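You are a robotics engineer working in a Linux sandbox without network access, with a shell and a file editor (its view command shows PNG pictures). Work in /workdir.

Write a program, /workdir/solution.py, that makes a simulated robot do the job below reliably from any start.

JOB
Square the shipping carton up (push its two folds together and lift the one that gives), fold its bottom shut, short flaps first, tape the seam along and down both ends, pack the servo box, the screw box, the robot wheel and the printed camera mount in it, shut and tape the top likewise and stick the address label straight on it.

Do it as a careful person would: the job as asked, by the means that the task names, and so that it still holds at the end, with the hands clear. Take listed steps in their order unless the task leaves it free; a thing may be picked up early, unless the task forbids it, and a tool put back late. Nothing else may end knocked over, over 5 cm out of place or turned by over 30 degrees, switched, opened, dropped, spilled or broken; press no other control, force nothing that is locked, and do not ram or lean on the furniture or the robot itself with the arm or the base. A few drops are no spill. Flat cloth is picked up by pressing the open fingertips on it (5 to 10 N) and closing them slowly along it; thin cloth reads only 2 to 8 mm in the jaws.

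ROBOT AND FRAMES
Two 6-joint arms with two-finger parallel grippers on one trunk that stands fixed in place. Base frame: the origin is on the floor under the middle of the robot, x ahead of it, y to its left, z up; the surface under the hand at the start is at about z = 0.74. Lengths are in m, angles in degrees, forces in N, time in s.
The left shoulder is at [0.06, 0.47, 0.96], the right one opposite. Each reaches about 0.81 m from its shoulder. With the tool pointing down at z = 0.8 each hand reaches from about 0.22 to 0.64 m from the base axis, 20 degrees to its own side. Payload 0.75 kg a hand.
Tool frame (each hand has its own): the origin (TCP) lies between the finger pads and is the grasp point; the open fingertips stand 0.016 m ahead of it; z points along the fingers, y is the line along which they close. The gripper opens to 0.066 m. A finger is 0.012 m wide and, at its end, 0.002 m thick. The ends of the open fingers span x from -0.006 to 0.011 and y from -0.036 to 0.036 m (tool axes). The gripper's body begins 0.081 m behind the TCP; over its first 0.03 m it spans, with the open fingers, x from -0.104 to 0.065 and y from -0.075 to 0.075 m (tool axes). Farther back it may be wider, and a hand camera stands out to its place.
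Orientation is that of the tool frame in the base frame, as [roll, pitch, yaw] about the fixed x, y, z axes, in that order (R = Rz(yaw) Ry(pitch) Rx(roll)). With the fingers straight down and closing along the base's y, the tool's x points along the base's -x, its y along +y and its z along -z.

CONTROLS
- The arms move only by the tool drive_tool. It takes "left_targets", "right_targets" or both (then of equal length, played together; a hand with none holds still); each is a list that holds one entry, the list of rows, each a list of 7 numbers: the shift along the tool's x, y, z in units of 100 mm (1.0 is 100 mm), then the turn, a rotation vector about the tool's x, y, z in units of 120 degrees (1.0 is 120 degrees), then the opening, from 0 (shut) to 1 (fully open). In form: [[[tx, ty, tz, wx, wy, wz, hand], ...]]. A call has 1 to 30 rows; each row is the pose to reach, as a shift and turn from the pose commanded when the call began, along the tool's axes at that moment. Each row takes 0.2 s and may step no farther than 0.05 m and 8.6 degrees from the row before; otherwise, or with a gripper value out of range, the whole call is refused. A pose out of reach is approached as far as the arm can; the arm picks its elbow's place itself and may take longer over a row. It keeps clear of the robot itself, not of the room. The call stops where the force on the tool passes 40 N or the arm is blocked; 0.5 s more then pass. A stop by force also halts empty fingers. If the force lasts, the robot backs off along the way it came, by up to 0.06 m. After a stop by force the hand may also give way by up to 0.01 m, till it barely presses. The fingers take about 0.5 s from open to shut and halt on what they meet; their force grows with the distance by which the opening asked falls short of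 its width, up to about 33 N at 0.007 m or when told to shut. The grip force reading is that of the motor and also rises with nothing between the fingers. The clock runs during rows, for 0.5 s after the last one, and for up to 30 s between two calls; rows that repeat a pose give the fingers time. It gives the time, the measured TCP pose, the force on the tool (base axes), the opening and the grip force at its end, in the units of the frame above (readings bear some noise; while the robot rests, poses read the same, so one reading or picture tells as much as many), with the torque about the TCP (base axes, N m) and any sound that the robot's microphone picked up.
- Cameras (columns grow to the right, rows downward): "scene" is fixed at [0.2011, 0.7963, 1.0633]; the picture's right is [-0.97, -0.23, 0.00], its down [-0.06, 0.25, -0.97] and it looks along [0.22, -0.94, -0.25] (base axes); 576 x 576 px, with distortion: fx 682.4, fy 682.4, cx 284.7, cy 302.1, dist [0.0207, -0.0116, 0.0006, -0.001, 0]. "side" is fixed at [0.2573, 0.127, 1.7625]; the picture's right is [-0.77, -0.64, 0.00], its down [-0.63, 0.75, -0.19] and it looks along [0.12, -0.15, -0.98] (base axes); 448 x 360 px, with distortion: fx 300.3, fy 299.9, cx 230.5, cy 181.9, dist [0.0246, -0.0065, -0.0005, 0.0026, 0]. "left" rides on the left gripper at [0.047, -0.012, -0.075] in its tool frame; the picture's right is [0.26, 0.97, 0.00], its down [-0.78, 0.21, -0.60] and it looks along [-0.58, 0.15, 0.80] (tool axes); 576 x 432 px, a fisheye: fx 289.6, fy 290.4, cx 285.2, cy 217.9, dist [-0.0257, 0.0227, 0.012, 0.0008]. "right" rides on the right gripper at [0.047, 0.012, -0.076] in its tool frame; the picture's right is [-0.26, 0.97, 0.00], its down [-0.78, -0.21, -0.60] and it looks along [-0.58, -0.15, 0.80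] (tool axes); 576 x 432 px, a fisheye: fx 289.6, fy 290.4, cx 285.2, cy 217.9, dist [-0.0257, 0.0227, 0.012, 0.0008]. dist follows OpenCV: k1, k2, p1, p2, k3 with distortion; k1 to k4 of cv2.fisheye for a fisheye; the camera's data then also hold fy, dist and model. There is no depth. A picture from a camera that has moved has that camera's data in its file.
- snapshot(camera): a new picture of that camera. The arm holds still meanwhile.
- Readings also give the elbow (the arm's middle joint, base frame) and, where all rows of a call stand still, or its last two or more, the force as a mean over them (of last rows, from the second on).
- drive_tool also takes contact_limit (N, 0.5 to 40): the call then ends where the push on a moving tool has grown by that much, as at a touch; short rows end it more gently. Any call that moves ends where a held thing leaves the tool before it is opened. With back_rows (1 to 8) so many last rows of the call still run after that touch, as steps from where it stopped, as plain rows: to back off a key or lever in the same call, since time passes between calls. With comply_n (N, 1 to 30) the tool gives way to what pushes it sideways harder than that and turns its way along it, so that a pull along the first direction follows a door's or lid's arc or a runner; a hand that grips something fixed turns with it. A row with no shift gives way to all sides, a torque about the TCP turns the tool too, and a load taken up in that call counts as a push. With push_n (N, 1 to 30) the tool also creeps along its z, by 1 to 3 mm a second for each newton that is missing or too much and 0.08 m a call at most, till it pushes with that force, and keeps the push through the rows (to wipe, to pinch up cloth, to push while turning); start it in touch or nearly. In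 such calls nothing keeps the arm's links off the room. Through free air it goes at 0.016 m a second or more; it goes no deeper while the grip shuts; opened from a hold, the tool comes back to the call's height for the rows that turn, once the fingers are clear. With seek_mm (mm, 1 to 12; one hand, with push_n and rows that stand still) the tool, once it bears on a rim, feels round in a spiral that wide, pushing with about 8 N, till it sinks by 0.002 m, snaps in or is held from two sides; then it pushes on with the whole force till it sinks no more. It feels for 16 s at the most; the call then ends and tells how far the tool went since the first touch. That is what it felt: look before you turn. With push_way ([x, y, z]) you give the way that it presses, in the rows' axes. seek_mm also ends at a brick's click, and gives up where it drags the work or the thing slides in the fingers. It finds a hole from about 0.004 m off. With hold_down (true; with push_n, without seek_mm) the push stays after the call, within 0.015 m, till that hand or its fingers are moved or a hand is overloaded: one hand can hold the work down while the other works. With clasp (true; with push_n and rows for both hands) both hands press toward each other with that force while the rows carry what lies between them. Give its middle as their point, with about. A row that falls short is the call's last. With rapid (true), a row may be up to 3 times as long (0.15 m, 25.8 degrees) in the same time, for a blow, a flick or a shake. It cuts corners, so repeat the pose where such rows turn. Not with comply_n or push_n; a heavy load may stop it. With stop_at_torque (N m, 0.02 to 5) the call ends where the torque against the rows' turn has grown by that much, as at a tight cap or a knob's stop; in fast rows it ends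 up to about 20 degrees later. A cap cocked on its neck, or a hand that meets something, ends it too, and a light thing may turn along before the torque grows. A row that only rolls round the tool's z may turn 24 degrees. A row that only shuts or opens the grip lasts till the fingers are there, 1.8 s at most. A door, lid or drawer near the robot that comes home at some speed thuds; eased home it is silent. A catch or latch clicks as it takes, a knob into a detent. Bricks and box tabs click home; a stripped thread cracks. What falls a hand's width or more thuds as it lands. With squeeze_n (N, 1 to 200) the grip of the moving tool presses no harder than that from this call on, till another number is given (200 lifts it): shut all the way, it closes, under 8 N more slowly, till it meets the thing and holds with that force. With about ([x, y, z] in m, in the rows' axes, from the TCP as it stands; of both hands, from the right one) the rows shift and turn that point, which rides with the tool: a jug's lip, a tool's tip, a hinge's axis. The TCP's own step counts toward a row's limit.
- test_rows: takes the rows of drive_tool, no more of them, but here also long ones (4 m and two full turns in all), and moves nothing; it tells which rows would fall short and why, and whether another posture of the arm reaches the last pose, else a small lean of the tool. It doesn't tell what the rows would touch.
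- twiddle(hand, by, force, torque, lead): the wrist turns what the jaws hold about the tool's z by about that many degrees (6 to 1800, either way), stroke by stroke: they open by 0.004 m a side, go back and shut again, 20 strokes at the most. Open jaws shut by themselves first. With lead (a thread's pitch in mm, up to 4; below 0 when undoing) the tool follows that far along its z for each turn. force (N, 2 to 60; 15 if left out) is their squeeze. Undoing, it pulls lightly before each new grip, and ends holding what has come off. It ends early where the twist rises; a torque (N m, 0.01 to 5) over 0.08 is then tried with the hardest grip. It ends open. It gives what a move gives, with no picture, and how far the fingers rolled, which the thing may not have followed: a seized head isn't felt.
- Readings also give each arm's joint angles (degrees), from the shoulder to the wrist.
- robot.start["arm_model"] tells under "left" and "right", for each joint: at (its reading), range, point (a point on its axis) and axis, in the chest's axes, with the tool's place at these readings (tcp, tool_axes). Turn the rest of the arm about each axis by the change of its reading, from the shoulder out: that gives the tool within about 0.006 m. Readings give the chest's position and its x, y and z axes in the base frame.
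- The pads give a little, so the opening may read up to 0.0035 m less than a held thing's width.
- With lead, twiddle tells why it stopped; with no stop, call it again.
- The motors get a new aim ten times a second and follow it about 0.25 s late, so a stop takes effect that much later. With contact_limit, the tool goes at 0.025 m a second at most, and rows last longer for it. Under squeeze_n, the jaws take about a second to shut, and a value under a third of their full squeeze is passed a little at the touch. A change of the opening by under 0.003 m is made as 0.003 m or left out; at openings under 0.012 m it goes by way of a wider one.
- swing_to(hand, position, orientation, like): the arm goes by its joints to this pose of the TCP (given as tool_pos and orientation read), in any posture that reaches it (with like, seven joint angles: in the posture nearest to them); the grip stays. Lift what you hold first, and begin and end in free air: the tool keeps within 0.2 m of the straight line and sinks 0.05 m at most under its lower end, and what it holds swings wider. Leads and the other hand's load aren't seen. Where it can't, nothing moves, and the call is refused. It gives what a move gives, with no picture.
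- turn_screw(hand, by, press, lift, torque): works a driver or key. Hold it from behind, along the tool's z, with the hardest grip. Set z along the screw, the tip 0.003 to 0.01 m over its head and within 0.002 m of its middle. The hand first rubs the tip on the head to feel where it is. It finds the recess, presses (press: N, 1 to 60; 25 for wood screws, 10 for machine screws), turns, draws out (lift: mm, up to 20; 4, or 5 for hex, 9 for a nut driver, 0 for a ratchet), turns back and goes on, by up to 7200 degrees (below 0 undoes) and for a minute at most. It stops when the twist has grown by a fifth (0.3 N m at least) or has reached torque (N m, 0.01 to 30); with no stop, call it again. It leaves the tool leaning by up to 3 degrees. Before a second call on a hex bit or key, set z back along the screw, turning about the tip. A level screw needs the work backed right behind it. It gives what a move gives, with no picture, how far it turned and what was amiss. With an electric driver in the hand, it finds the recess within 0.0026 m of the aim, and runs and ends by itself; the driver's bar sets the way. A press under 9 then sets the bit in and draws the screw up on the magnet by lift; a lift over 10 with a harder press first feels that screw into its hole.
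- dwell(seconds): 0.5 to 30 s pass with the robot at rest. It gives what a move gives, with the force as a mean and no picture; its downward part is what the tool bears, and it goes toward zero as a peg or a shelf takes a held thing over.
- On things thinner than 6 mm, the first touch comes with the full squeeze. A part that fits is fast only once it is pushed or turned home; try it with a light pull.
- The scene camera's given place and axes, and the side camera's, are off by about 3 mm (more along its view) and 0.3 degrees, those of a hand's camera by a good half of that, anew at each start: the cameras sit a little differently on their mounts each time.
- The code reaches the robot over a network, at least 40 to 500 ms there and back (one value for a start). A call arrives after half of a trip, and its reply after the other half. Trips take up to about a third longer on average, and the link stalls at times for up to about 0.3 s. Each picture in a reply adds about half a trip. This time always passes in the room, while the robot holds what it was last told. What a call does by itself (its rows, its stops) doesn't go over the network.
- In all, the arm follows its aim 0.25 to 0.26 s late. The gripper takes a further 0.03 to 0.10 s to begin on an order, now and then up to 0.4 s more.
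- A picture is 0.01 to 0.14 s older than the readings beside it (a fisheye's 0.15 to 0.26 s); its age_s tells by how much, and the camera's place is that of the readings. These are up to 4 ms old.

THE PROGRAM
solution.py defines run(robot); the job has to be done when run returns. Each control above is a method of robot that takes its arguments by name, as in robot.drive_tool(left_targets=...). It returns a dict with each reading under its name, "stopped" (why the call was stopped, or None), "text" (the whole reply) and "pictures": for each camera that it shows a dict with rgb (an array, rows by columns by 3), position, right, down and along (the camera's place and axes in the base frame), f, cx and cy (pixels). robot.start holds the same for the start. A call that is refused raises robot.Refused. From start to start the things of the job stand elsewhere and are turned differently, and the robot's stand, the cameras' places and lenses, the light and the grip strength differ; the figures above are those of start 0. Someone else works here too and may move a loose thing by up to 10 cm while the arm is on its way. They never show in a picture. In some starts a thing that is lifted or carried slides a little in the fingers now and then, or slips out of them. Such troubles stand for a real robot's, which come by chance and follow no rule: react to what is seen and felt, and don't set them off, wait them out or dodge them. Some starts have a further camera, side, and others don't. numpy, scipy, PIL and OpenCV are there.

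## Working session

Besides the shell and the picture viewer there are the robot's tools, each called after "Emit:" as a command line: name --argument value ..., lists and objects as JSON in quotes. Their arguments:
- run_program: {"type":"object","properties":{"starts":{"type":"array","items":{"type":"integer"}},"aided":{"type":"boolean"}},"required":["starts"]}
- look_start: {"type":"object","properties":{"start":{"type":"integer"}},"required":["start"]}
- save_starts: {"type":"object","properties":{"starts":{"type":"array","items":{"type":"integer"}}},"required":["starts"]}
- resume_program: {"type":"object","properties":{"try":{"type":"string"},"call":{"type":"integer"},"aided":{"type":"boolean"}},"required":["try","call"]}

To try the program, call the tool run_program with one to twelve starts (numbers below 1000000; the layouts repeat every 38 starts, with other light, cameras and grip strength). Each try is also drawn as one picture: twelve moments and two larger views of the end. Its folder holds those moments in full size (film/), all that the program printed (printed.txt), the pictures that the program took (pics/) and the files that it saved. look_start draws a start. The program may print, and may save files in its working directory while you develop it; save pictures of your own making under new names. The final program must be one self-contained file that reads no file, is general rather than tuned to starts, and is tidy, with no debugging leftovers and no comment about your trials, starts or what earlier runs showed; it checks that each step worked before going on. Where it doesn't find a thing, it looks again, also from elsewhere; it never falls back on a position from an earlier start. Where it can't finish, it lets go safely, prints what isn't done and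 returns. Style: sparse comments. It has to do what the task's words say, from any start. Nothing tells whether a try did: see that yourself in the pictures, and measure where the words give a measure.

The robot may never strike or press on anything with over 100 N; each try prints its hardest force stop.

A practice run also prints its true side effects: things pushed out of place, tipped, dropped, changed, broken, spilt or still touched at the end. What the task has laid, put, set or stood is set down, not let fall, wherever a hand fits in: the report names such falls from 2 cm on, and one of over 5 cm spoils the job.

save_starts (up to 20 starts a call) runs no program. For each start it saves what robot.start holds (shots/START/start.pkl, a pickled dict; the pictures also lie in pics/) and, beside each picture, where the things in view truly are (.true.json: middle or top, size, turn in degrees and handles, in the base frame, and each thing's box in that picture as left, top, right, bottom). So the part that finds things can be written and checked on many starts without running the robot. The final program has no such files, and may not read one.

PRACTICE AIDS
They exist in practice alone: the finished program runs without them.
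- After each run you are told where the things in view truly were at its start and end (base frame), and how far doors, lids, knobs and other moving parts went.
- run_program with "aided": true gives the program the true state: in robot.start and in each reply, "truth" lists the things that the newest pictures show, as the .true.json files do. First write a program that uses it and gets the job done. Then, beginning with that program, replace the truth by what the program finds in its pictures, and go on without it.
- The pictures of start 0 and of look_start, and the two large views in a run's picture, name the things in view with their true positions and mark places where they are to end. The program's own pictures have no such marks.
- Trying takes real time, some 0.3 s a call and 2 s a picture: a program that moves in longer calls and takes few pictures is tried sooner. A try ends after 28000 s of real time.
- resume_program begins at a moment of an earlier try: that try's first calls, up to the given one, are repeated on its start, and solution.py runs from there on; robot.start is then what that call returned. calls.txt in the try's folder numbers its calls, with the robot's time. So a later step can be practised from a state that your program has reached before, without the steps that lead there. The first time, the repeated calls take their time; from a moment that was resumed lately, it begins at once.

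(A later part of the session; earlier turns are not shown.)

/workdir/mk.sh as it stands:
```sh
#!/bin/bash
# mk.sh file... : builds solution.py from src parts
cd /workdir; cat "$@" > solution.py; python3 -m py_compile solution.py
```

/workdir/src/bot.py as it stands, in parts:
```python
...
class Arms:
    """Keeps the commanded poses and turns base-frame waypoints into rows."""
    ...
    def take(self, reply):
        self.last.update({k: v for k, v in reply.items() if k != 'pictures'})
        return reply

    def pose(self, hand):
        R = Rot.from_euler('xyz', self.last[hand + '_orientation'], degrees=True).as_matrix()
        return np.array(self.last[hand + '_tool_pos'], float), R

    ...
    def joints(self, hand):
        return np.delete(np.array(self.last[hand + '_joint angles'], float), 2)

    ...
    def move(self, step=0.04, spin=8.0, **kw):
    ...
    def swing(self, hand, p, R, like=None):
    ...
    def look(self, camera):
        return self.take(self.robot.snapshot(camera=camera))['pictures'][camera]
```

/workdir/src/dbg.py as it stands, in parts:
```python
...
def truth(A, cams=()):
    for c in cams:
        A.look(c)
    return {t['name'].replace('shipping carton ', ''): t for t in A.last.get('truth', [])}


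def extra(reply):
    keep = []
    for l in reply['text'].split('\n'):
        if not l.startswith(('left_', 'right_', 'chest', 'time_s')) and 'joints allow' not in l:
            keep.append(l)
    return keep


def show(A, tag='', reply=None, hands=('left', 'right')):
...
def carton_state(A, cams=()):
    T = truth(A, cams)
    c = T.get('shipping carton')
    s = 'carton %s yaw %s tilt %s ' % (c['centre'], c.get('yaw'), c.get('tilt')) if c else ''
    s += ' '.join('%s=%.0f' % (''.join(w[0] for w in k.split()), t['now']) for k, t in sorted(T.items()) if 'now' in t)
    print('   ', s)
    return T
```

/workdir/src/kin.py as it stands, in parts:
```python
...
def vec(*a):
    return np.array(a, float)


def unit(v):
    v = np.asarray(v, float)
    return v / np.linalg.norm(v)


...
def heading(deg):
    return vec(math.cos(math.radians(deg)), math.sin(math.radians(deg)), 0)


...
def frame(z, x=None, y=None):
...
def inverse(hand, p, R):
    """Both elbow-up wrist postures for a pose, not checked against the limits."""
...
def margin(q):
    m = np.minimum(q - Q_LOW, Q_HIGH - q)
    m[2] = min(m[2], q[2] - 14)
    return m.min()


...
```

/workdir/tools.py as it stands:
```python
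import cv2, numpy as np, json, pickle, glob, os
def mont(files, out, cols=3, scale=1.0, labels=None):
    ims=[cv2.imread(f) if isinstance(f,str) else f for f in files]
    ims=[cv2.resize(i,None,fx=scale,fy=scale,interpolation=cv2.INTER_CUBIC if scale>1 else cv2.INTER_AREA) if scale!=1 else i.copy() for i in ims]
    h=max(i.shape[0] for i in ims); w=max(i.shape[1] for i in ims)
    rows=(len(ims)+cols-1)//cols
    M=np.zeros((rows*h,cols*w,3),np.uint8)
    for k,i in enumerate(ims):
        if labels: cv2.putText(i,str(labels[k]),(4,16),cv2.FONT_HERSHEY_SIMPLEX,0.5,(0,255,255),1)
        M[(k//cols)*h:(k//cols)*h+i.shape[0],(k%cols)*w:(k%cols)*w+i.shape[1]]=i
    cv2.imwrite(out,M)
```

View /workdir/v/a.png

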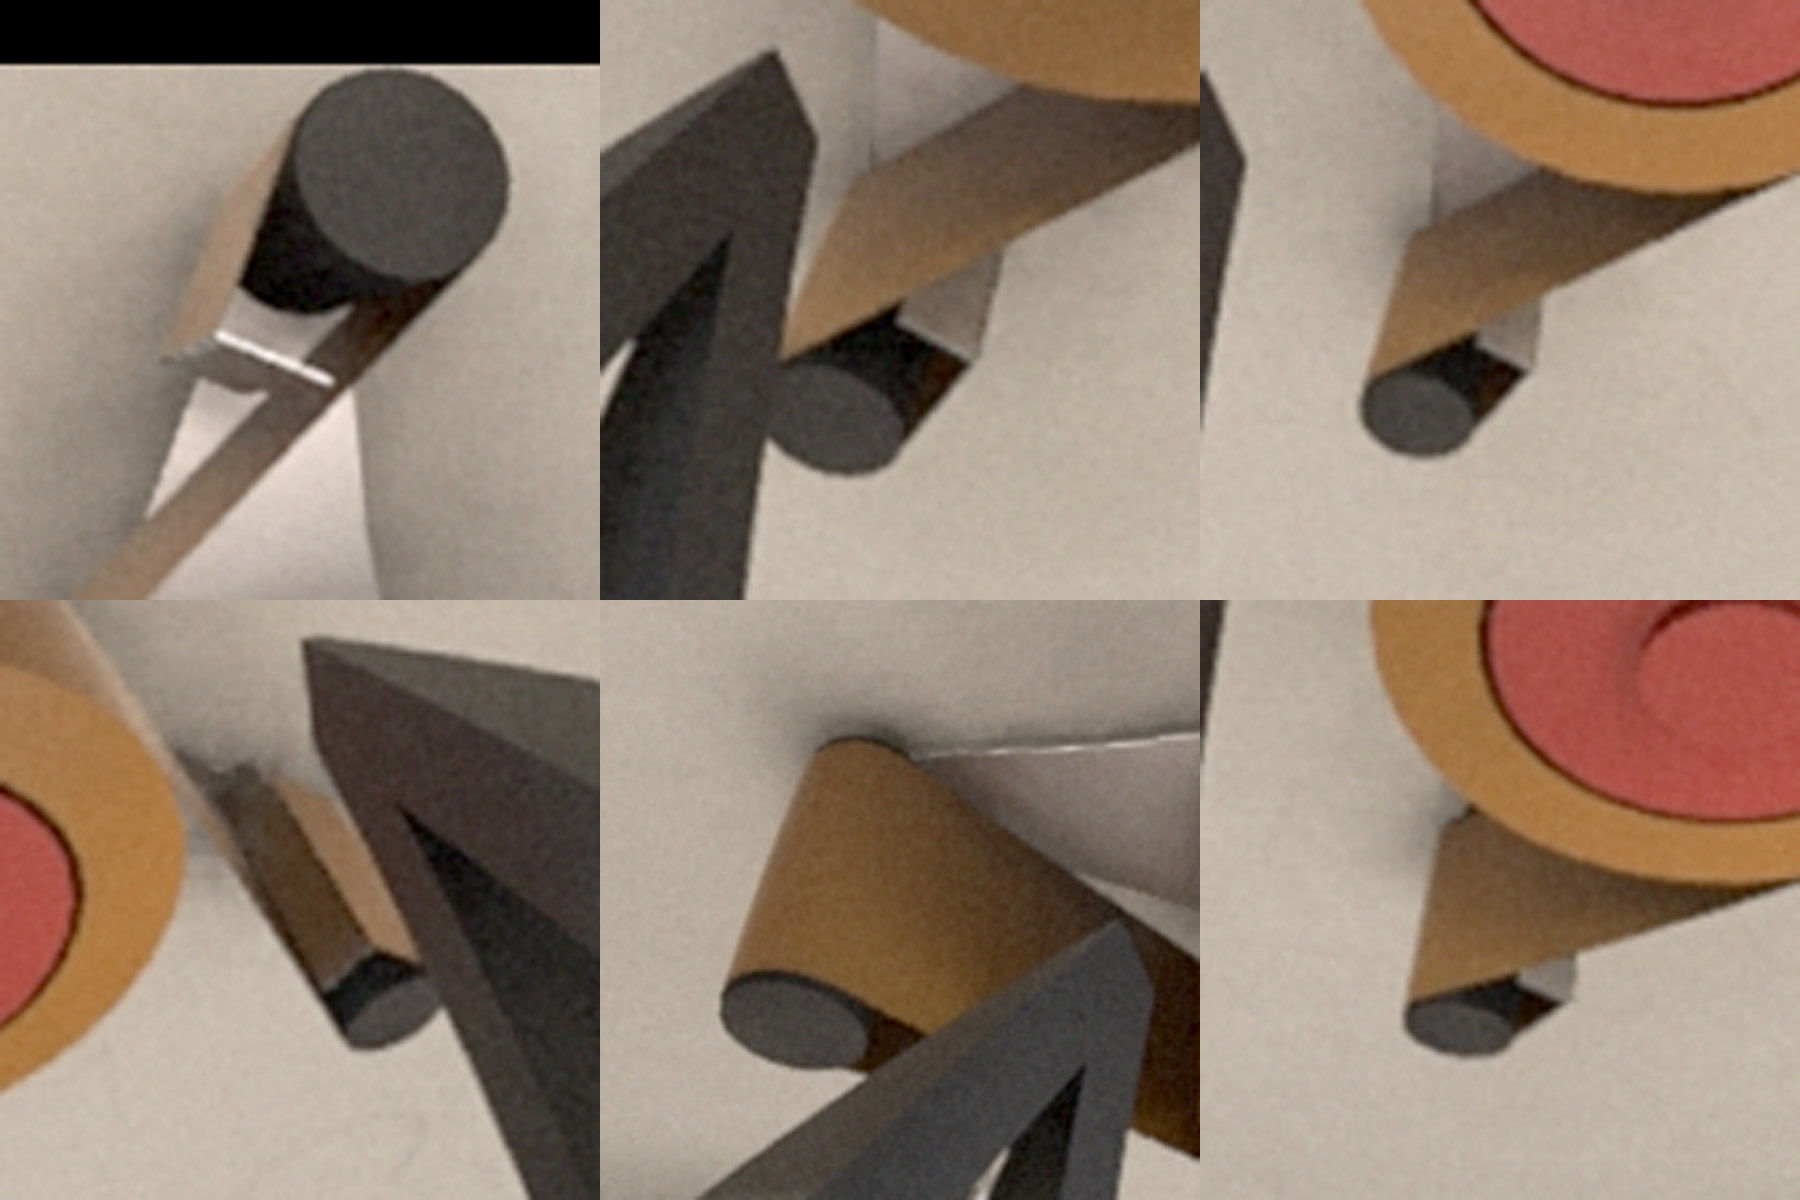

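```bash
cd /workdir; cat > src/cam.py <<'EOF'


class View:
    """A picture with its camera."""

    def __init__(self, pic):
        self.rgb = np.asarray(pic['rgb'])
        self.eye = np.array(pic['position'], float)
        axes = np.column_stack([pic['right'], pic['down'], pic['along']])
        self.axes = Rot.from_matrix(axes).as_matrix()
        self.f = vec(pic['f'], pic.get('fy', pic['f']))
        self.c = vec(pic['cx'], pic['cy'])
        self.fisheye = pic.get('model') == 'fisheye'
        self.k = np.zeros(5)
        dist = np.ravel(pic.get('dist', ()))
        self.k[:len(dist)] = dist

    def project(self, points):
        q = (np.asarray(points, float) - self.eye) @ self.axes
        k = self.k
        if self.fisheye:
            r = np.hypot(q[..., 0], q[..., 1]) + 1e-12
            t = np.minimum(np.arctan2(r, q[..., 2]), 1.45)
            t2 = t * t
            return q[..., :2] * (t * (1 + t2 * (k[0] + t2 * (k[1] + t2 * (k[2] + t2 * k[3])))) / r)[..., None] * self.f + self.c
        depth = np.maximum(q[..., 2], 1e-3)
        x, y = np.clip(q[..., 0] / depth, -1.5, 1.5), np.clip(q[..., 1] / depth, -1.5, 1.5)
        r2 = x * x + y * y
        g = 1 + r2 * (k[0] + r2 * (k[1] + r2 * k[4]))
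        return np.stack([x * g + 2 * k[2] * x * y + k[3] * (r2 + 2 * x * x),
                         y * g + k[2] * (r2 + 2 * y * y) + 2 * k[3] * x * y], -1) * self.f + self.c

    def rays(self, pixels):
        d = (np.asarray(pixels, float) - self.c) / self.f
        k = self.k
        if self.fisheye:
            r = np.linalg.norm(d, axis=-1) + 1e-12
            t = r.copy()
            for _ in range(8):
                t2 = t * t
                t = t - (t * (1 + t2 * (k[0] + t2 * (k[1] + t2 * (k[2] + t2 * k[3])))) - r) / (
                    1 + t2 * (3 * k[0] + t2 * (5 * k[1] + t2 * (7 * k[2] + t2 * 9 * k[3]))))
            q = np.concatenate([d * (np.sin(t) / r)[..., None], np.cos(t)[..., None]], -1)
        else:
            K = np.eye(3)
            u = cv2.undistortPoints(d.reshape(-1, 1, 2), K, k).reshape(d.shape)
            q = np.concatenate([u, np.ones(u.shape[:-1] + (1,))], -1)
            q /= np.linalg.norm(q, axis=-1, keepdims=True)
        return q @ self.axes.T

    def on_plane(self, pixels, point, normal=Z):
        d = self.rays(pixels)
        return self.eye + d * (((point - self.eye) @ normal) / (d @ normal))[..., None]

    def sample(self, points, image=None):
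        px = self.project(points).astype(np.float32)
        return cv2.remap(self.rgb if image is None else image, px[..., 0], px[..., 1], cv2.INTER_LINEAR)
EOF
cat >> tools.py <<'EOF'
exec(open('/workdir/src/kin.py').read()); exec(open('/workdir/src/cam.py').read())
np.set_printoptions(precision=4, suppress=True, linewidth=200)
def load(f):
    j=json.load(open(f[:-4]+'.json')); j['rgb']=cv2.imread(f)[...,::-1].copy(); return View(j)
def topdown(v,c,z,half,res=0.0005,yaw=0,grid=0.02):
    # image up = heading(yaw), left = +90
    n=int(half/res); a=np.arange(-n,n)*res
    u=heading(yaw); w=heading(yaw+90)
    P=np.array([c[0],c[1],z])-a[:,None,None]*u-a[None,:,None]*w
    im=v.sample(P)[...,::-1].copy()
    if grid:
        for k in range(-int(half/grid),int(half/grid)+1):
            for l in range(-int(half/grid),int(half/grid)+1):
                cv2.circle(im,(int(n+k*grid/res),int(n+l*grid/res)),2 if k*l==0 else 1,(255,255,0),-1)
    return im
EOF
python3 -c "
from tools import *
d='runs/005_start1/pics/'
ims=[topdown(load(d+n+'_right.png'),(0.498,-0.405),0.798,0.17,0.0005,-5) for n in ('011','016','028')]
ims+=[topdown(load(d+'000_side.png'),(0.498,-0.405),z,0.17,0.0005,-5) for z in (0.798,0.742)]
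ims+=[topdown(load('runs/003_start1/pics/007_right.png'),(0.498,-0.405),0.79,0.17,0.0005,-5)]
mont(ims,'v/a.png',3,1)
"
```

```text
(no output)
```

View /workdir/v/a.png

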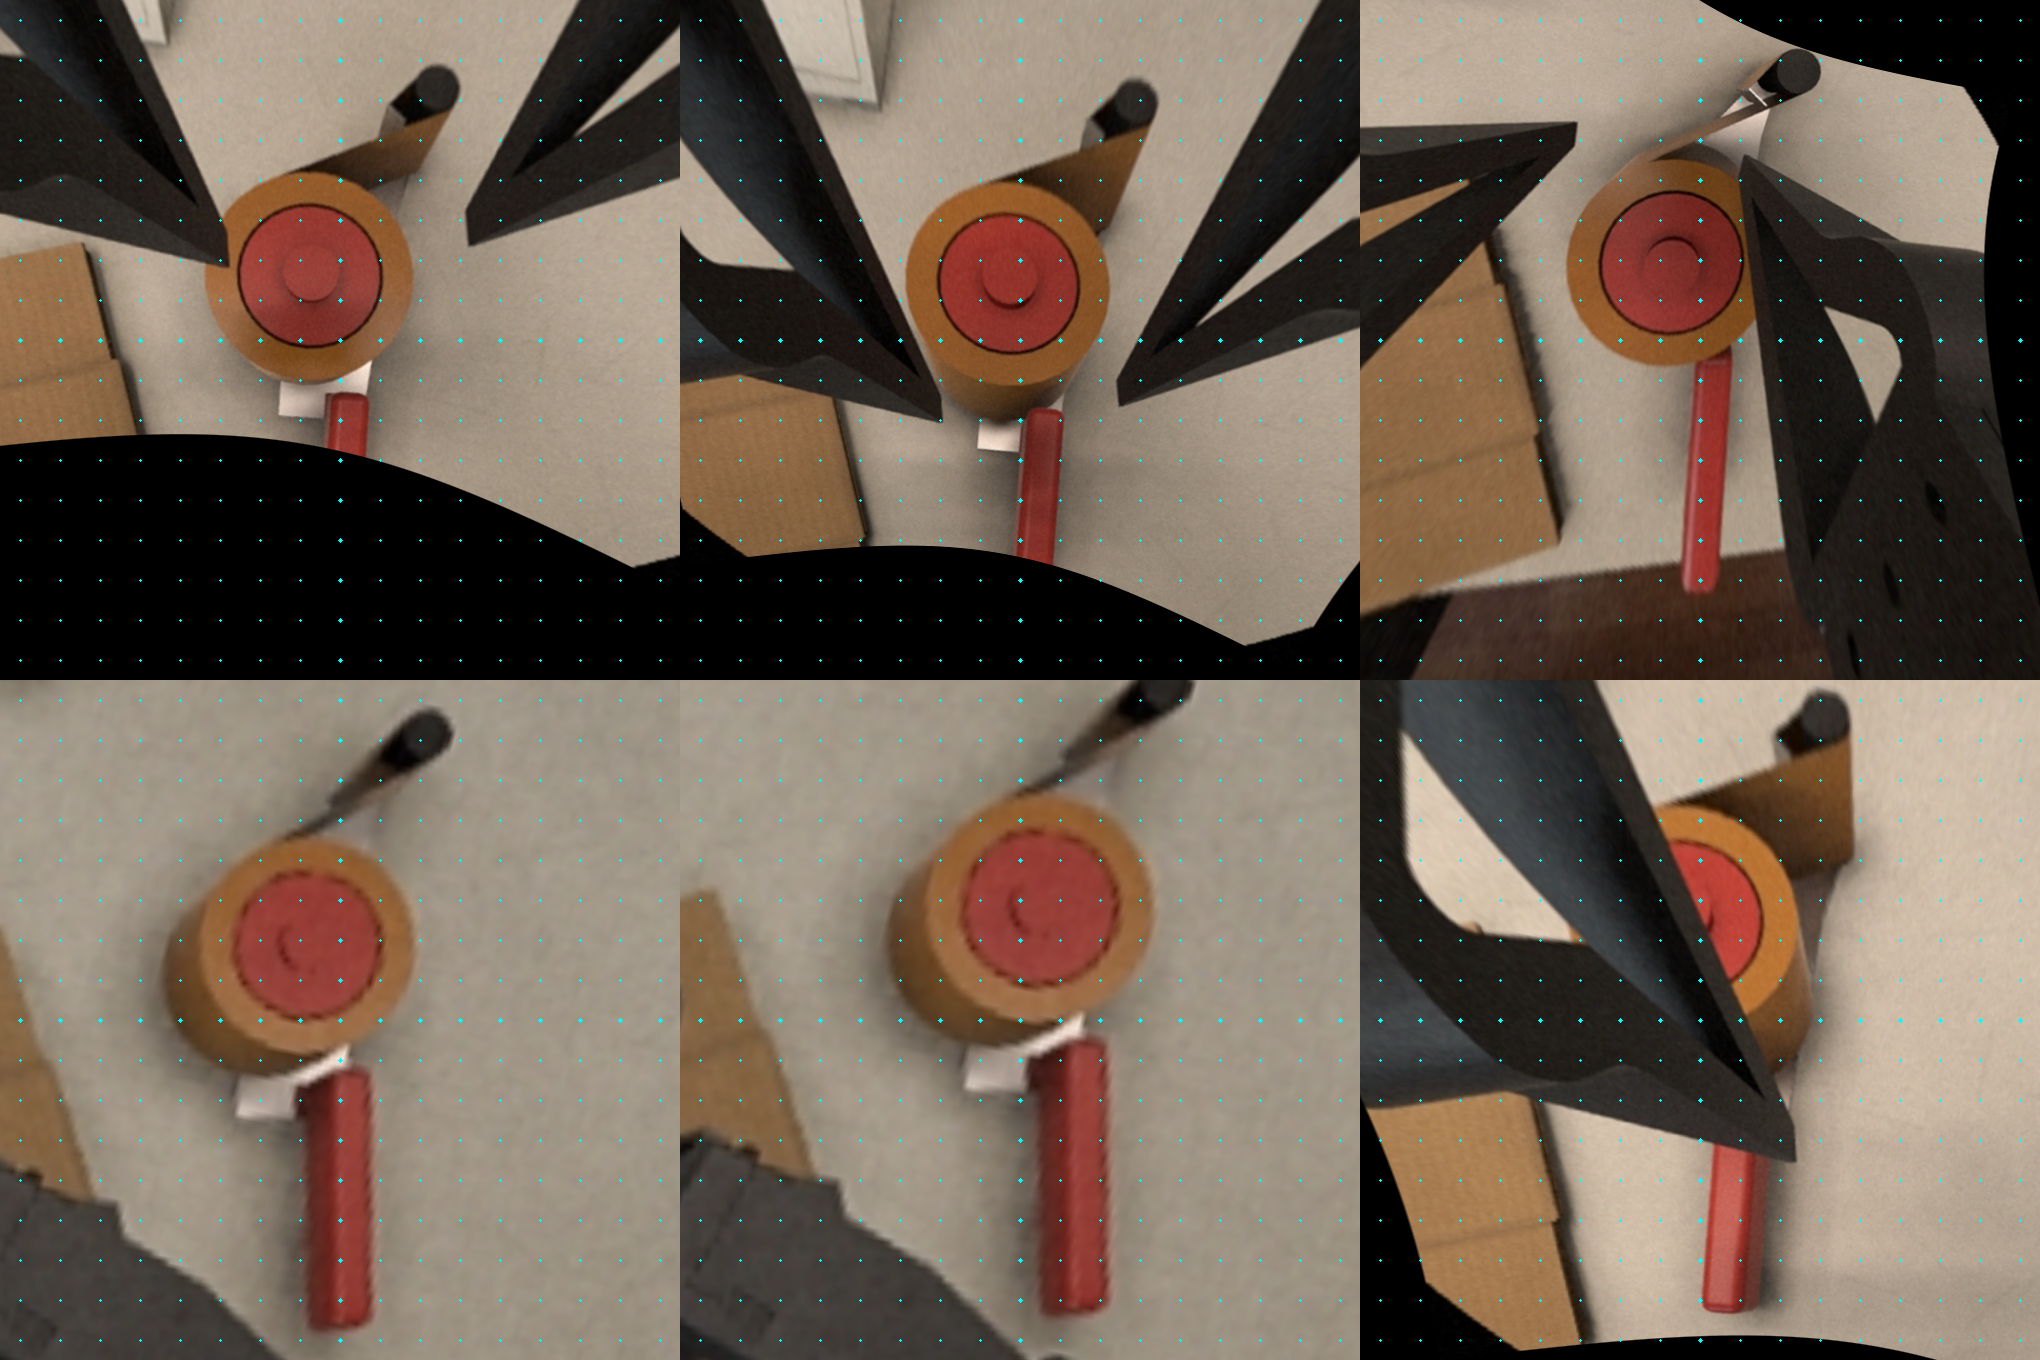

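```bash
cd /workdir
cat > exp/util.py <<'EOF'


def goto(A, h, p, R, quiet=True):
    sols = [q for q in inverse(h, p, R) if margin(q) > 0]
    if not sols:
        print('no ik', p, inverse(h, p, R)); return False
    q = min(sols, key=lambda q: np.abs(q - A.joints(h)).sum())
    try:
        r = A.swing(h, p, R, q)
        if not quiet or extra(r): show(A, 'swing', r, [h])
    except A.robot.Refused as e:
        print('refused', e); return False
    return True


def settle(A, n=1, **goals):
    for _ in range(n):
        r = A.move(**{h: [(A.cmd[h][0] + p - A.pose(h)[0], R @ A.pose(h)[1].T @ A.cmd[h][1])] for h, (p, R) in goals.items()})
    return r


def slant(d, elev):
    return unit(d) * math.cos(math.radians(elev)) - Z * math.sin(math.radians(elev))
EOF
cat > exp/e2.py <<'EOF'


def run(robot):
    A = Arms(robot)
    T = truth(A)
    c = np.array(T['shipping carton']['centre']); c[2] = 0.74
    u = heading(T['shipping carton']['yaw']); w = np.cross(Z, u)
    RL = frame(slant(u, 58), x=-Z)
    RR = frame(slant(-u, 65), x=-Z)
    tipL = c - 0.125 * u; tipR = c + 0.275 * u
    pL = tipL - RL[:, 2] * 0.016; pR = tipR - RR[:, 2] * 0.016
    goto(A, 'left', pL + 0.06 * Z, RL, False); goto(A, 'right', pR + 0.06 * Z, RR, False)
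    for dz in (0.03, 0.02, 0.014, 0.010, 0.006, 0.002):
        r = A.move(left=[(pL + dz * Z,)], right=[(pR + dz * Z,)]); show(A, 'dz %.3f' % dz, r)
    A.look('left'); A.look('right')
    pL = pL + 0.006 * Z; pR = pR + 0.006 * Z
    for d in (0.01, 0.02, 0.025, 0.03):
        r = A.move(left=[(pL + d * u,)], right=[(pR - d * u,)]); show(A, 'in %.3f' % d, r)
        carton_state(A)
    carton_state(A, ['scene'])
    for th in (10, 20, 30, 45, 60, 75, 90):
        t = math.radians(th)
        p = pR - 0.03 * u + 0.15 * (math.cos(t) - 1) * u + 0.15 * math.sin(t) * Z
        r = A.move(right=[(p,)], step=0.01); show(A, 'th %d' % th, r)
        carton_state(A, ['scene'] if th % 30 == 0 else [])
    A.move(right=[(p + 0.05 * u + 0.05 * Z,)], step=0.01)
    carton_state(A, ['scene'])
    A.take(robot.dwell(seconds=5))
    carton_state(A, ['scene'])
EOF
./mk.sh src/kin.py src/bot.py src/cam.py src/dbg.py exp/util.py exp/e2.py
```

```text
(no output)
```

Emit:
run_program --starts '[1]' --aided true

```text
start 1: the program ran to its end; ended at 36 s after 29 calls; force stops 0; side effects: order right is still touched; order left is still touched; picture: runs/006_start1/film.png
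truly, at the start (base frame, m): shipping carton middle [0.392, -0.043, 0.742], turned -77.0 degrees; servo box middle [0.318, 0.176, 0.754], turned -115.0 degrees; shipping carton inside top [0.349, -0.053, 0.818], turned -77.0 degrees; screw box middle [0.414, 0.184, 0.756], turned -37.0 degrees; robot wheel middle [0.418, 0.288, 0.751], turned 68.0 degrees; printed camera mount middle [0.33, 0.297, 0.757], turned 37.0 degrees; address label middle [0.592, 0.253, 0.815], turned -87.0 degrees; shipping carton left bottom flap middle [0.303, -0.032, 0.748], turned to 0.0 degrees (shut 90.0, open 0.0); shipping carton front bottom flap middle [0.305, -0.062, 0.742], turned to 0.0 degrees (shut 90.0, open 0.0); shipping carton left wall middle [0.385, -0.013, 0.748], turned to 2.0 degrees (shut 90.0, open 0.0); shipping carton back bottom flap middle [0.339, -0.208, 0.751], turned to 0.0 degrees (shut 90.0, open 0.0); shipping carton back wall middle [0.425, -0.189, 0.751], turned to 178.0 degrees (shut 90.0, open 0.0); shipping carton right bottom flap middle [0.349, -0.237, 0.744], turned to -0.0 degrees (shut 90.0, open 0.0); shipping carton left top flap middle [0.468, 0.005, 0.748], turned to 0.0 degrees (shut 90.0, open 0.0); shipping carton front top flap middle [0.479, -0.023, 0.742], turned to 0.0 degrees (shut 90.0, open 0.0); shipping carton back top flap middle [0.512, -0.169, 0.751], turned to 0.0 degrees (shut 90.0, open 0.0)
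truly, at the end (base frame, m): shipping carton middle [0.403, -0.01, 0.798], turned -76.0 degrees; servo box middle [0.318, 0.176, 0.754], turned -115.0 degrees; shipping carton inside top [0.349, 0.019, 0.863], turned -76.0 degrees; screw box middle [0.414, 0.184, 0.756], turned -37.0 degrees; robot wheel middle [0.418, 0.288, 0.751], turned 68.0 degrees; printed camera mount middle [0.33, 0.297, 0.757], turned 37.0 degrees; address label middle [0.592, 0.253, 0.815], turned -87.0 degrees; shipping carton left wall middle [0.396, 0.018, 0.787], turned to 2.0 degrees (shut 90.0, open 0.0); shipping carton right wall middle [0.439, -0.155, 0.898], turned to 2.0 degrees (shut 90.0, open 0.0); shipping carton left top flap middle [0.478, 0.039, 0.787], turned to 0.0 degrees (shut 90.0, open 0.0); shipping carton right bottom flap middle [0.357, -0.176, 0.898], turned to -0.0 degrees (shut 90.0, open 0.0); shipping carton back wall middle [0.432, -0.127, 0.887], turned to 178.0 degrees (shut 90.0, open 0.0); shipping carton left bottom flap middle [0.313, -0.003, 0.787], turned to 0.0 degrees (shut 90.0, open 0.0); shipping carton front top flap middle [0.489, 0.012, 0.798], turned to 0.0 degrees (shut 90.0, open 0.0); shipping carton right top flap middle [0.522, -0.135, 0.898], turned to -0.0 degrees (shut 90.0, open 0.0); shipping carton back bottom flap middle [0.346, -0.149, 0.887], turned to 0.0 degrees (shut 90.0, open 0.0)
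truly, parts that move: shipping carton left bottom flap turns from 90 (shut) to 0 (open) degrees: 0 at the start, 0 to 0 on the way, 0 at the end; shipping carton front bottom flap turns from 90 (shut) to 0 (open) degrees: 0 at the start, 0 to 0 on the way, 0 at the end; shipping carton left wall turns from 90 (shut) to 0 (open) degrees: 2 at the start, 2 to 2.1 on the way, 2 at the end; shipping carton back bottom flap turns from 90 (shut) to 0 (open) degrees: 0 at the start, 0 to 0 on the way, 0 at the end; shipping carton back wall turns from 90 (shut) to 0 (open) degrees: 178 at the start, 178 to 178 on the way, 178 at the end; shipping carton right bottom flap turns from 90 (shut) to 0 (open) degrees: -0 at the start, -0 to -0 on the way, -0 at the end; shipping carton left top flap turns from 90 (shut) to 0 (open) degrees: 0 at the start, 0 to 0 on the way, 0 at the end; shipping carton front top flap turns from 90 (shut) to 0 (open) degrees: 0 at the start, 0 to 0 on the way, 0 at the end
] lag=[-2.9 -8.8  2.9] dR=0.7 F=[-5.4 10.4 10.8] gap=0.0660 q=[ 46.4  37.6 103.7  54.7  18.8 -79.8]
   r p=[ 0.4489 -0.2979  0.8188] lag=[-4.8 29.2 16.7] dR=3.7 F=[ 3.  -8.3 -4.2] gap=0.0659 q=[  12.9   27.8  103.1   30.1   53.7 -105.8]
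    carton [0.39, -0.045, 0.758] yaw -76.0 tilt 9 bw=178 ftf=0 lbf=0 ltf=0 lw=2 rbf=-0 rtf=-0 rw=2
[th 45] t=19.4
   l p=[0.3716 0.0674 0.7562] lag=[-2.9 -9.6  3.4] dR=0.8 F=[-5.4 12.2 13.1] gap=0.0660 q=[ 46.3  37.6 103.7  54.6  18.9 -80.2]
   r p=[ 0.4516 -0.2887  0.8495] lag=[-12.8  43.2  17.1] dR=3.3 F=[  2.9 -15.7  -2.8] gap=0.0660 q=[  14.4   24.6  101.    27.8   57.2 -101.8]
    carton [0.391, -0.042, 0.768] yaw -75.0 tilt 14 bbf=0 bw=178 ftf=0 lbf=0 ltf=0 lw=2 rbf=-0 rtf=-0 rw=2
[th 60] t=21.2
   l p=[0.3746 0.0702 0.7565] lag=[ -5.9 -12.4   3.1] dR=1.0 F=[-0.6  2.2  1.7] gap=0.0660 q=[ 45.8  37.5 103.8  54.4  19.1 -79.9]
   r p=[ 0.4584 -0.278   0.8748] lag=[0. 0. 0.] dR=0.0 F=[4.  2.6 0.2] gap=0.0660 q=[ 16.   22.6  98.3  25.7  59.3 -98.3]
   stops so far: 1 | stopped in row 4 (right hand): the arm was blocked (hand on something outside); the commanded pose is now the measured one
    carton [0.395, -0.037, 0.775] yaw -74.0 tilt 18 bbf=0 bw=178 ftf=0 lbf=0 ltf=0 lw=2 rbf=-0 rtf=-0 rw=2
[th 75] t=24.1
   l p=[0.3814 0.0784 0.7565] lag=[-12.7 -20.6   3.1] dR=1.5 F=[-4.   4.   5.7] gap=0.0660 q=[ 44.5  37.4 103.9  53.3  19.6 -79.6]
   r p=[ 0.4638 -0.265   0.8931] lag=[0. 0. 0.] dR=0.0 F=[3.7 1.5 1.3] gap=0.0660 q=[ 19.   20.9  96.3  21.4  58.9 -90.4]
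   stops so far: 2 | stopped in row 11 (right hand): the arm was blocked (hand on something outside); the commanded pose is now the measured one
    carton [0.402, -0.027, 0.78] yaw -74.0 tilt 21 bbf=0 bw=178 ftf=0 lbf=0 ltf=0 lw=2 rbf=-0 rtf=-0 rw=2
[th 90] t=26.7
   l p=[0.3874 0.0862 0.7566] lag=[-18.7 -28.4   3. ] dR=1.9 F=[-4.9  5.1  6.1] gap=0.0660 q=[ 43.3  37.3 103.9  52.3  20.3 -79.6]
   r p=[ 0.4687 -0.2563  0.899 ] lag=[0. 0. 0.] dR=0.0 F=[2.9 1.3 1.1] gap=0.0660 q=[ 21.3  20.7  94.8  17.4  58.  -84.3]
   stops so far: 3 | stopped in row 10 (right hand): the arm was blocked (hand on something outside); the commanded pose is now the measured one
    carton [0.408, -0.019, 0.781] yaw -74.0 tilt 22 bbf=0 bw=178 ftf=0 lbf=0 ltf=0 lw=2 rbf=-0 rtf=-0 rw=2
    carton [0.403, -0.011, 0.798] yaw -76.0 tilt 32 bbf=0 bw=178 ftf=0 lbf=0 ltf=0 lw=2 rbf=-0 rtf=-0 rw=2
    carton [0.403, -0.01, 0.798] yaw -76.0 tilt 33 bbf=0 bw=178 ftf=0 lbf=0 ltf=0 lw=2 rbf=-0 rtf=-0 rw=2
```

```bash
cd /workdir; head -52 runs/006_start1/printed.txt | cut -c1-200; cat >> tools.py <<'EOF'
def last(pat=''):
    return sorted(glob.glob('/workdir/runs/*'+pat),key=lambda d:(int(os.path.basename(d).split('_')[0]),d))[-1]
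def pics(d=None,cams=('',),out='v/a.png',cols=4,scale=0.7,skip0=True,sel=None,crop=None):
    d=d or last()
    f=[x for x in sorted(glob.glob(d+'/pics/*.png')) if any(c in os.path.basename(x) for c in cams) and not(skip0 and os.path.basename(x).startswith('000'))]
    if sel is not None: f=f[sel] if isinstance(sel,slice) else [f[i] for i in sel]
    ims=[cv2.imread(x) for x in f]
    if crop: ims=[i[crop[1]:crop[3],crop[0]:crop[2]] for i in ims]
    mont(ims,out,cols,scale,[os.path.basename(x)[:-4] for x in f]); print(d,len(f))
EOF
python3 -c "
from tools import *
pics(cols=4,scale=0.75)"
```

```text
[swing] t=2.1
   l p=[0.362  0.0882 0.8114] lag=[-0.  -1.1  2.2] dR=0.5 F=[ 1.9 -1.2  2.9] gap=0.0660 q=[ 44.9  27.1 109.7  47.7  22.7 -73.3]
[swing] t=5.1
   r p=[ 0.4539 -0.3173  0.8121] lag=[ 1.5 -0.2  2.4] dR=0.7 F=[1.3 0.5 3.2] gap=0.0660 q=[   9.8   28.9  102.9   30.7   54.5 -112.9]
[dz 0.030] t=6.0
   l p=[0.3615 0.0887 0.7818] lag=[ 0.5 -1.6  1.8] dR=0.6 F=[0.2 1.3 3.6] gap=0.0660 q=[ 45.1  31.2 109.9  55.4  19.8 -82. ]
   r p=[ 0.4539 -0.3173  0.7829] lag=[ 1.5 -0.2  1.6] dR=0.7 F=[1.4 0.8 4. ] gap=0.0660 q=[   9.8   32.7  103.2   32.4   50.9 -115.6]
[dz 0.020] t=6.8
   l p=[0.3617 0.0886 0.7729] lag=[ 0.3 -1.5  0.7] dR=0.4 F=[ 0.7 -1.5  2.3] gap=0.0660 q=[ 45.1  32.5 109.9  59.3  19.  -86. ]
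   r p=[ 0.4538 -0.3175  0.7723] lag=[ 1.6 -0.   2.2] dR=0.6 F=[1.8 0.5 2.9] gap=0.0660 q=[   9.8   34.2  103.3   33.2   49.6 -116.7]
[dz 0.014] t=7.7
   l p=[0.3611 0.0887 0.7661] lag=[ 0.9 -1.6  1.5] dR=0.4 F=[ 0.7 -0.1  3.7] gap=0.0660 q=[ 45.1  33.5 110.   61.7  18.5 -88.4]
   r p=[ 0.4532 -0.3173  0.7668] lag=[ 2.2 -0.2  1.7] dR=0.6 F=[ 1.  -0.4  3.6] gap=0.0660 q=[   9.8   34.9  103.3   33.5   49.1 -117.3]
[dz 0.010] t=8.5
   l p=[0.361  0.0896 0.7616] lag=[ 1.  -2.5  2. ] dR=0.4 F=[ 0.2 -0.1  3.4] gap=0.0660 q=[ 45.1  34.1 110.   63.1  18.2 -89.8]
   r p=[ 0.4528 -0.3174  0.7619] lag=[ 2.6 -0.1  2.6] dR=0.7 F=[-0.4 -0.9  4.1] gap=0.0660 q=[   9.8   35.6  103.3   33.7   48.6 -117.6]
[dz 0.006] t=9.3
   l p=[0.3603 0.0901 0.7568] lag=[ 1.7 -3.   2.8] dR=0.7 F=[0.2 1.2 3.7] gap=0.0660 q=[ 45.1  34.8 110.   64.6  17.9 -91.4]
   r p=[ 0.4533 -0.3176  0.7615] lag=[ 2.1  0.1 -1. ] dR=0.6 F=[-3.2 -2.  10. ] gap=0.0652 q=[   9.7   35.6  103.4   34.    48.5 -118.3]
[dz 0.002] t=10.2
   l p=[0.3611 0.0896 0.7566] lag=[ 0.9 -2.5 -1. ] dR=0.6 F=[-5.7  8.2 13.9] gap=0.0655 q=[ 45.   34.9 110.   65.7  17.9 -92.2]
   r p=[ 0.4541 -0.3182  0.7612] lag=[ 1.3  0.7 -4.7] dR=0.4 F=[-7.2 -2.9 20.3] gap=0.0660 q=[   9.6   35.7  103.3   34.4   48.4 -118.3]
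[in 0.010] t=11.4
   l p=[0.3641 0.0874 0.7566] lag=[  0.1 -10.1   3. ] dR=1.8 F=[-11.4  15.4  13.2] gap=0.0652 q=[ 45.1  35.2 108.9  62.1  17.9 -87.4]
   r p=[ 0.4541 -0.3182  0.7612] lag=[-1.  10.4 -0.7] dR=0.4 F=[-2.1 -7.1 17.4] gap=0.0660 q=[   9.6   35.7  103.3   34.4   48.4 -118.2]
    carton [0.392, -0.043, 0.742] yaw -77.0 tilt 0 bbf=0 bw=178 lbf=0 ltf=0 lw=2 rbf=-0 rtf=-0 rw=2
[in 0.020] t=12.2
   l p=[0.3715 0.0802 0.7568] lag=[ -5.  -12.6   2.8] dR=2.0 F=[-8.4 13.6 11.7] gap=0.0657 q=[ 45.3  36.3 106.5  58.3  18.  -83. ]
   r p=[ 0.454  -0.3181  0.7613] lag=[-3.1 20.  -0.8] dR=0.6 F=[ -1.6 -11.2  17.1] gap=0.0660 q=[   9.7   35.5  103.5   34.1   48.  -117.6]
    carton [0.392, -0.043, 0.742] yaw -77.0 tilt 0 bw=178 ftf=0 lbf=0 ltf=0 lw=2 rbf=-0 rtf=-0 rw=2
[in 0.025] t=13.1
   l p=[0.3741 0.0762 0.7563] lag=[ -6.5 -13.5   3.3] dR=2.1 F=[-8.3 13.2 12. ] gap=0.0658 q=[ 45.5  36.9 105.3  56.5  18.2 -80.9]
   r p=[ 0.4554 -0.3165  0.7618] lag=[-5.6 23.3 -1.3] dR=2.7 F=[ -3.7 -12.1  17.6] gap=0.0641 q=[  10.    35.5  103.6   34.2   47.5 -115.2]
    carton [0.392, -0.043, 0.742] yaw -77.0 tilt 0 bw=178 ftf=0 lbf=0 ltf=0 lw=2 rbf=-0 rtf=-0 rw=2
[in 0.030] t=13.9
   l p=[0.3762 0.0709 0.7566] lag=[ -7.5 -13.1   3. ] dR=2.1 F=[-5.5 12.3 10. ] gap=0.0659 q=[ 45.8  37.5 104.   54.9  18.3 -79. ]
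   r p=[ 0.4555 -0.3158  0.7618] lag=[-6.9 27.5 -1.3] dR=3.3 F=[ -5.8 -13.7  19.7] gap=0.0636 q=[  10.1   35.4  103.6   34.3   47.3 -114.6]
    carton [0.392, -0.043, 0.742] yaw -77.0 tilt 0 bw=178 ftf=0 lbf=0 ltf=0 lw=2 rbf=-0 rtf=-0 rw=2
    carton [0.392, -0.044, 0.742] yaw -77.0 tilt 0 bw=178 ftf=0 lbf=0 ltf=0 lw=2 rbf=-0 rtf=-0 rw=2
[th 10] t=15.3
   l p=[0.3715 0.0662 0.7567] lag=[-2.8 -8.4  2.9] dR=0.9 F=[-5.7  9.3  9.8] gap=0.0660 q=[ 46.5  37.6 103.8  54.8  18.6 -79.5]
   r p=[ 0.45   -0.3039  0.771 ] lag=[-1.9 17.8 15.5] dR=3.6 F=[ 7.7 -3.7 -6.5] gap=0.0660 q=[  11.9   34.1  103.6   33.4   48.5 -111.7]
    carton [0.39, -0.046, 0.745] yaw -76.0 tilt 2 bw=178 ftf=0 lbf=0 ltf=0 lw=2 rbf=-0 rtf=-0 rw=2
[th 20] t=16.6
   l p=[0.3715 0.0664 0.7567] lag=[-2.8 -8.6  2.9] dR=0.8 F=[-4.8 10.  10.2] gap=0.0660 q=[ 46.4  37.6 103.7  54.8  18.7 -79.8]
   r p=[ 0.4492 -0.3016  0.7968] lag=[-2.6 22.1 15. ] dR=3.6 F=[ 6.9 -5.7 -4.4] gap=0.0660 q=[  12.2   30.5  103.7   31.7   51.3 -108.8]
    carton [0.389, -0.046, 0.752] yaw -76.0 tilt 6 bw=178 ftf=0 lbf=0 ltf=0 lw=2 rbf=-0 rtf=-0 rw=2
[th 30] t=17.8
   l p=[0.3716 0.0666 0.7567] lag=[-2.9 -8.8  2.9] dR=0.7 F=[-5.4 10.4 10.8] gap=0.0660 q=[ 46.4  37.6 103.7  54.7  18.8 -79.8]
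   r p=[ 0.4489 -0.2979  0.8188] lag=[-4.8 29.2 16.7] dR=3.7 F=[ 3.  -8.3 -4.2] gap=0.0659 q=[  12.9   27.8  103.1   30.1   53.7 -105.8]
    carton [0.39, -0.045, 0.758] yaw -76.0 tilt 9 bw=178 ftf=0 lbf=0 ltf=0 lw=2 rbf=-0 rtf=-0 rw=2
[th 45] t=19.4
/workdir/runs/006_start1 8
```

View /workdir/v/a.png

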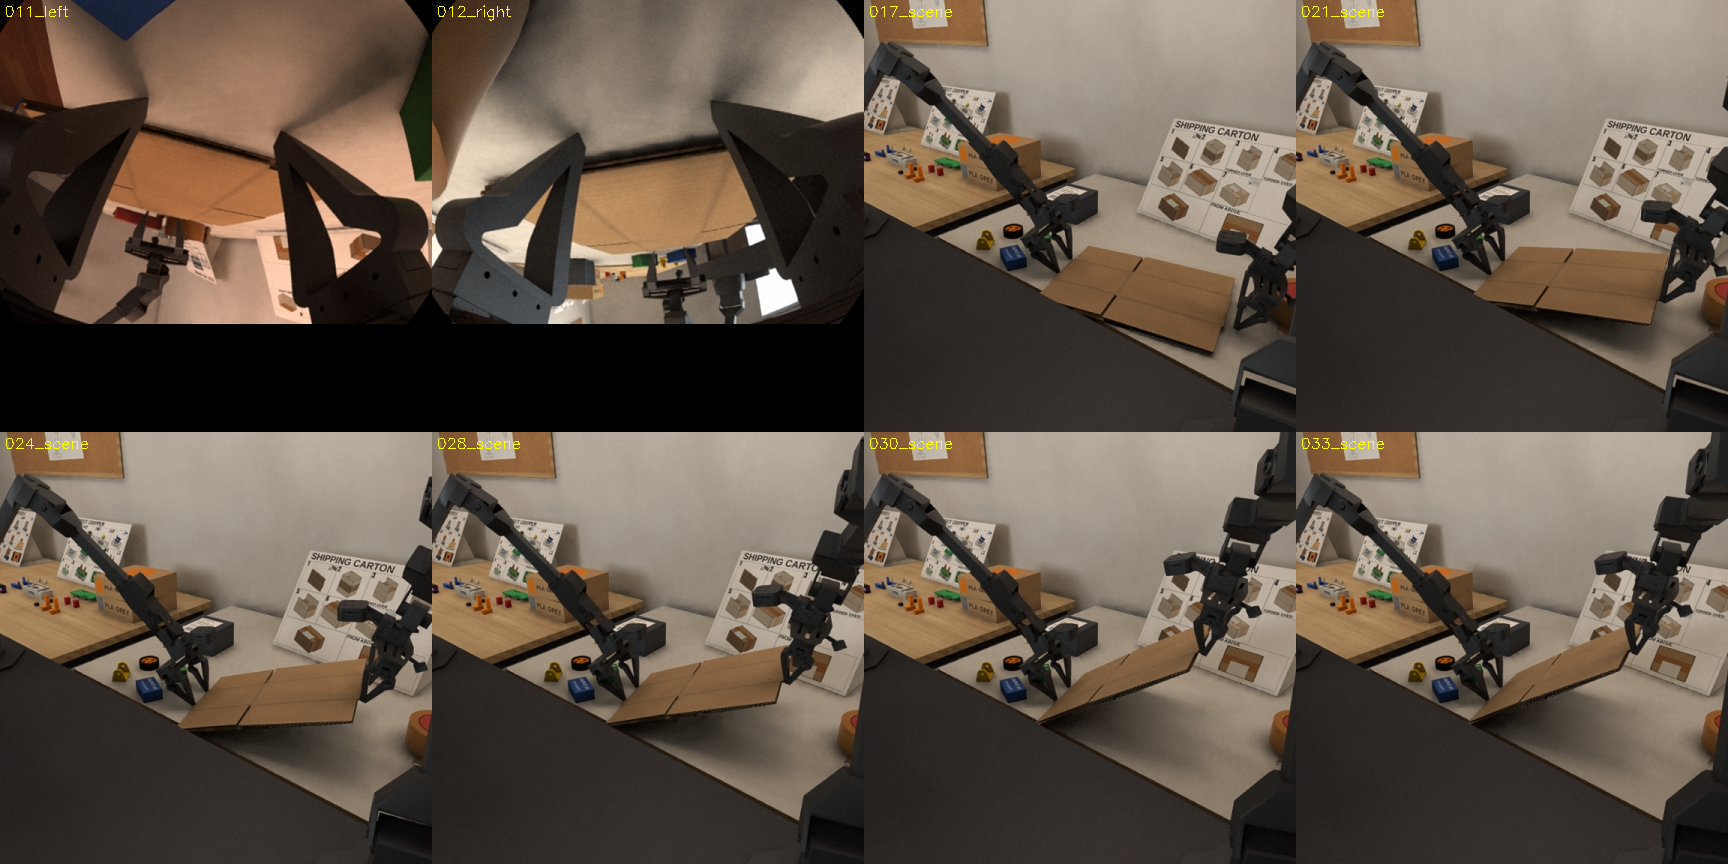

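```bash
cd /workdir
cat >> exp/util.py <<'EOF'


def touch_down(A, h, p, R, top=0.02, stepz=0.003, maxd=0.03):
    """lower till the tool stops following; returns commanded z offset at touch"""
    A.move(**{h: [(p + top * Z, R)]})
    z = A.pose(h)[0][2]
    d = top
    while d > top - maxd - 0.01:
        d -= stepz
        A.move(**{h: [(p + d * Z, R)]})
        lag = A.cmd[h][0][2] - A.pose(h)[0][2]
        if lag < -0.001:
            break
    return A.pose(h)[0][2]
EOF
cat > exp/e3.py <<'EOF'


def run(robot):
    A = Arms(robot)
    T = truth(A)
    c = np.array(T['shipping carton']['centre']); c[2] = 0.74
    u = heading(T['shipping carton']['yaw']); w = np.cross(Z, u)
    A.move(left=[(None, None, 0)], right=[(None, None, 0)])
    RL = frame(slant(u, 55), x=-w)
    RR = frame(slant(-u, 80), x=-w)
    tipL = c - 0.120 * u; tipR = c + 0.275 * u
    pL = tipL - RL[:, 2] * 0.016; pR = tipR - RR[:, 2] * 0.016
    goto(A, 'left', pL + 0.06 * Z, RL, False); goto(A, 'right', pR + 0.06 * Z, RR, False)
    zl = touch_down(A, 'left', pL, RL); zr = touch_down(A, 'right', pR, RR)
    print('touch', zl - pL[2], zr - pR[2])
    pL[2] = zl + 0.003; pR[2] = zr + 0.004
    for d in (0.0, 0.01, 0.02, 0.025, 0.03, 0.035, 0.04, 0.045):
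        r = A.move(left=[(pL + d * u,)], right=[(pR - d * u,)]); show(A, 'in %.3f' % d, r)
        carton_state(A)
    A.look('left'); A.look('right')
    carton_state(A, ['scene'])
    for th in (3, 6, 10, 15, 20, 30):
        t = math.radians(th)
        p = pR - d * u + 0.15 * (math.cos(t) - 1) * u + 0.15 * math.sin(t) * Z
        r = A.move(right=[(p,)], step=0.01); show(A, 'th %d' % th, r)
        carton_state(A, ['scene'] if th % 30 == 0 else [])
EOF
./mk.sh src/kin.py src/bot.py src/cam.py src/dbg.py exp/util.py exp/e3.py
```

```text
(no output)
```

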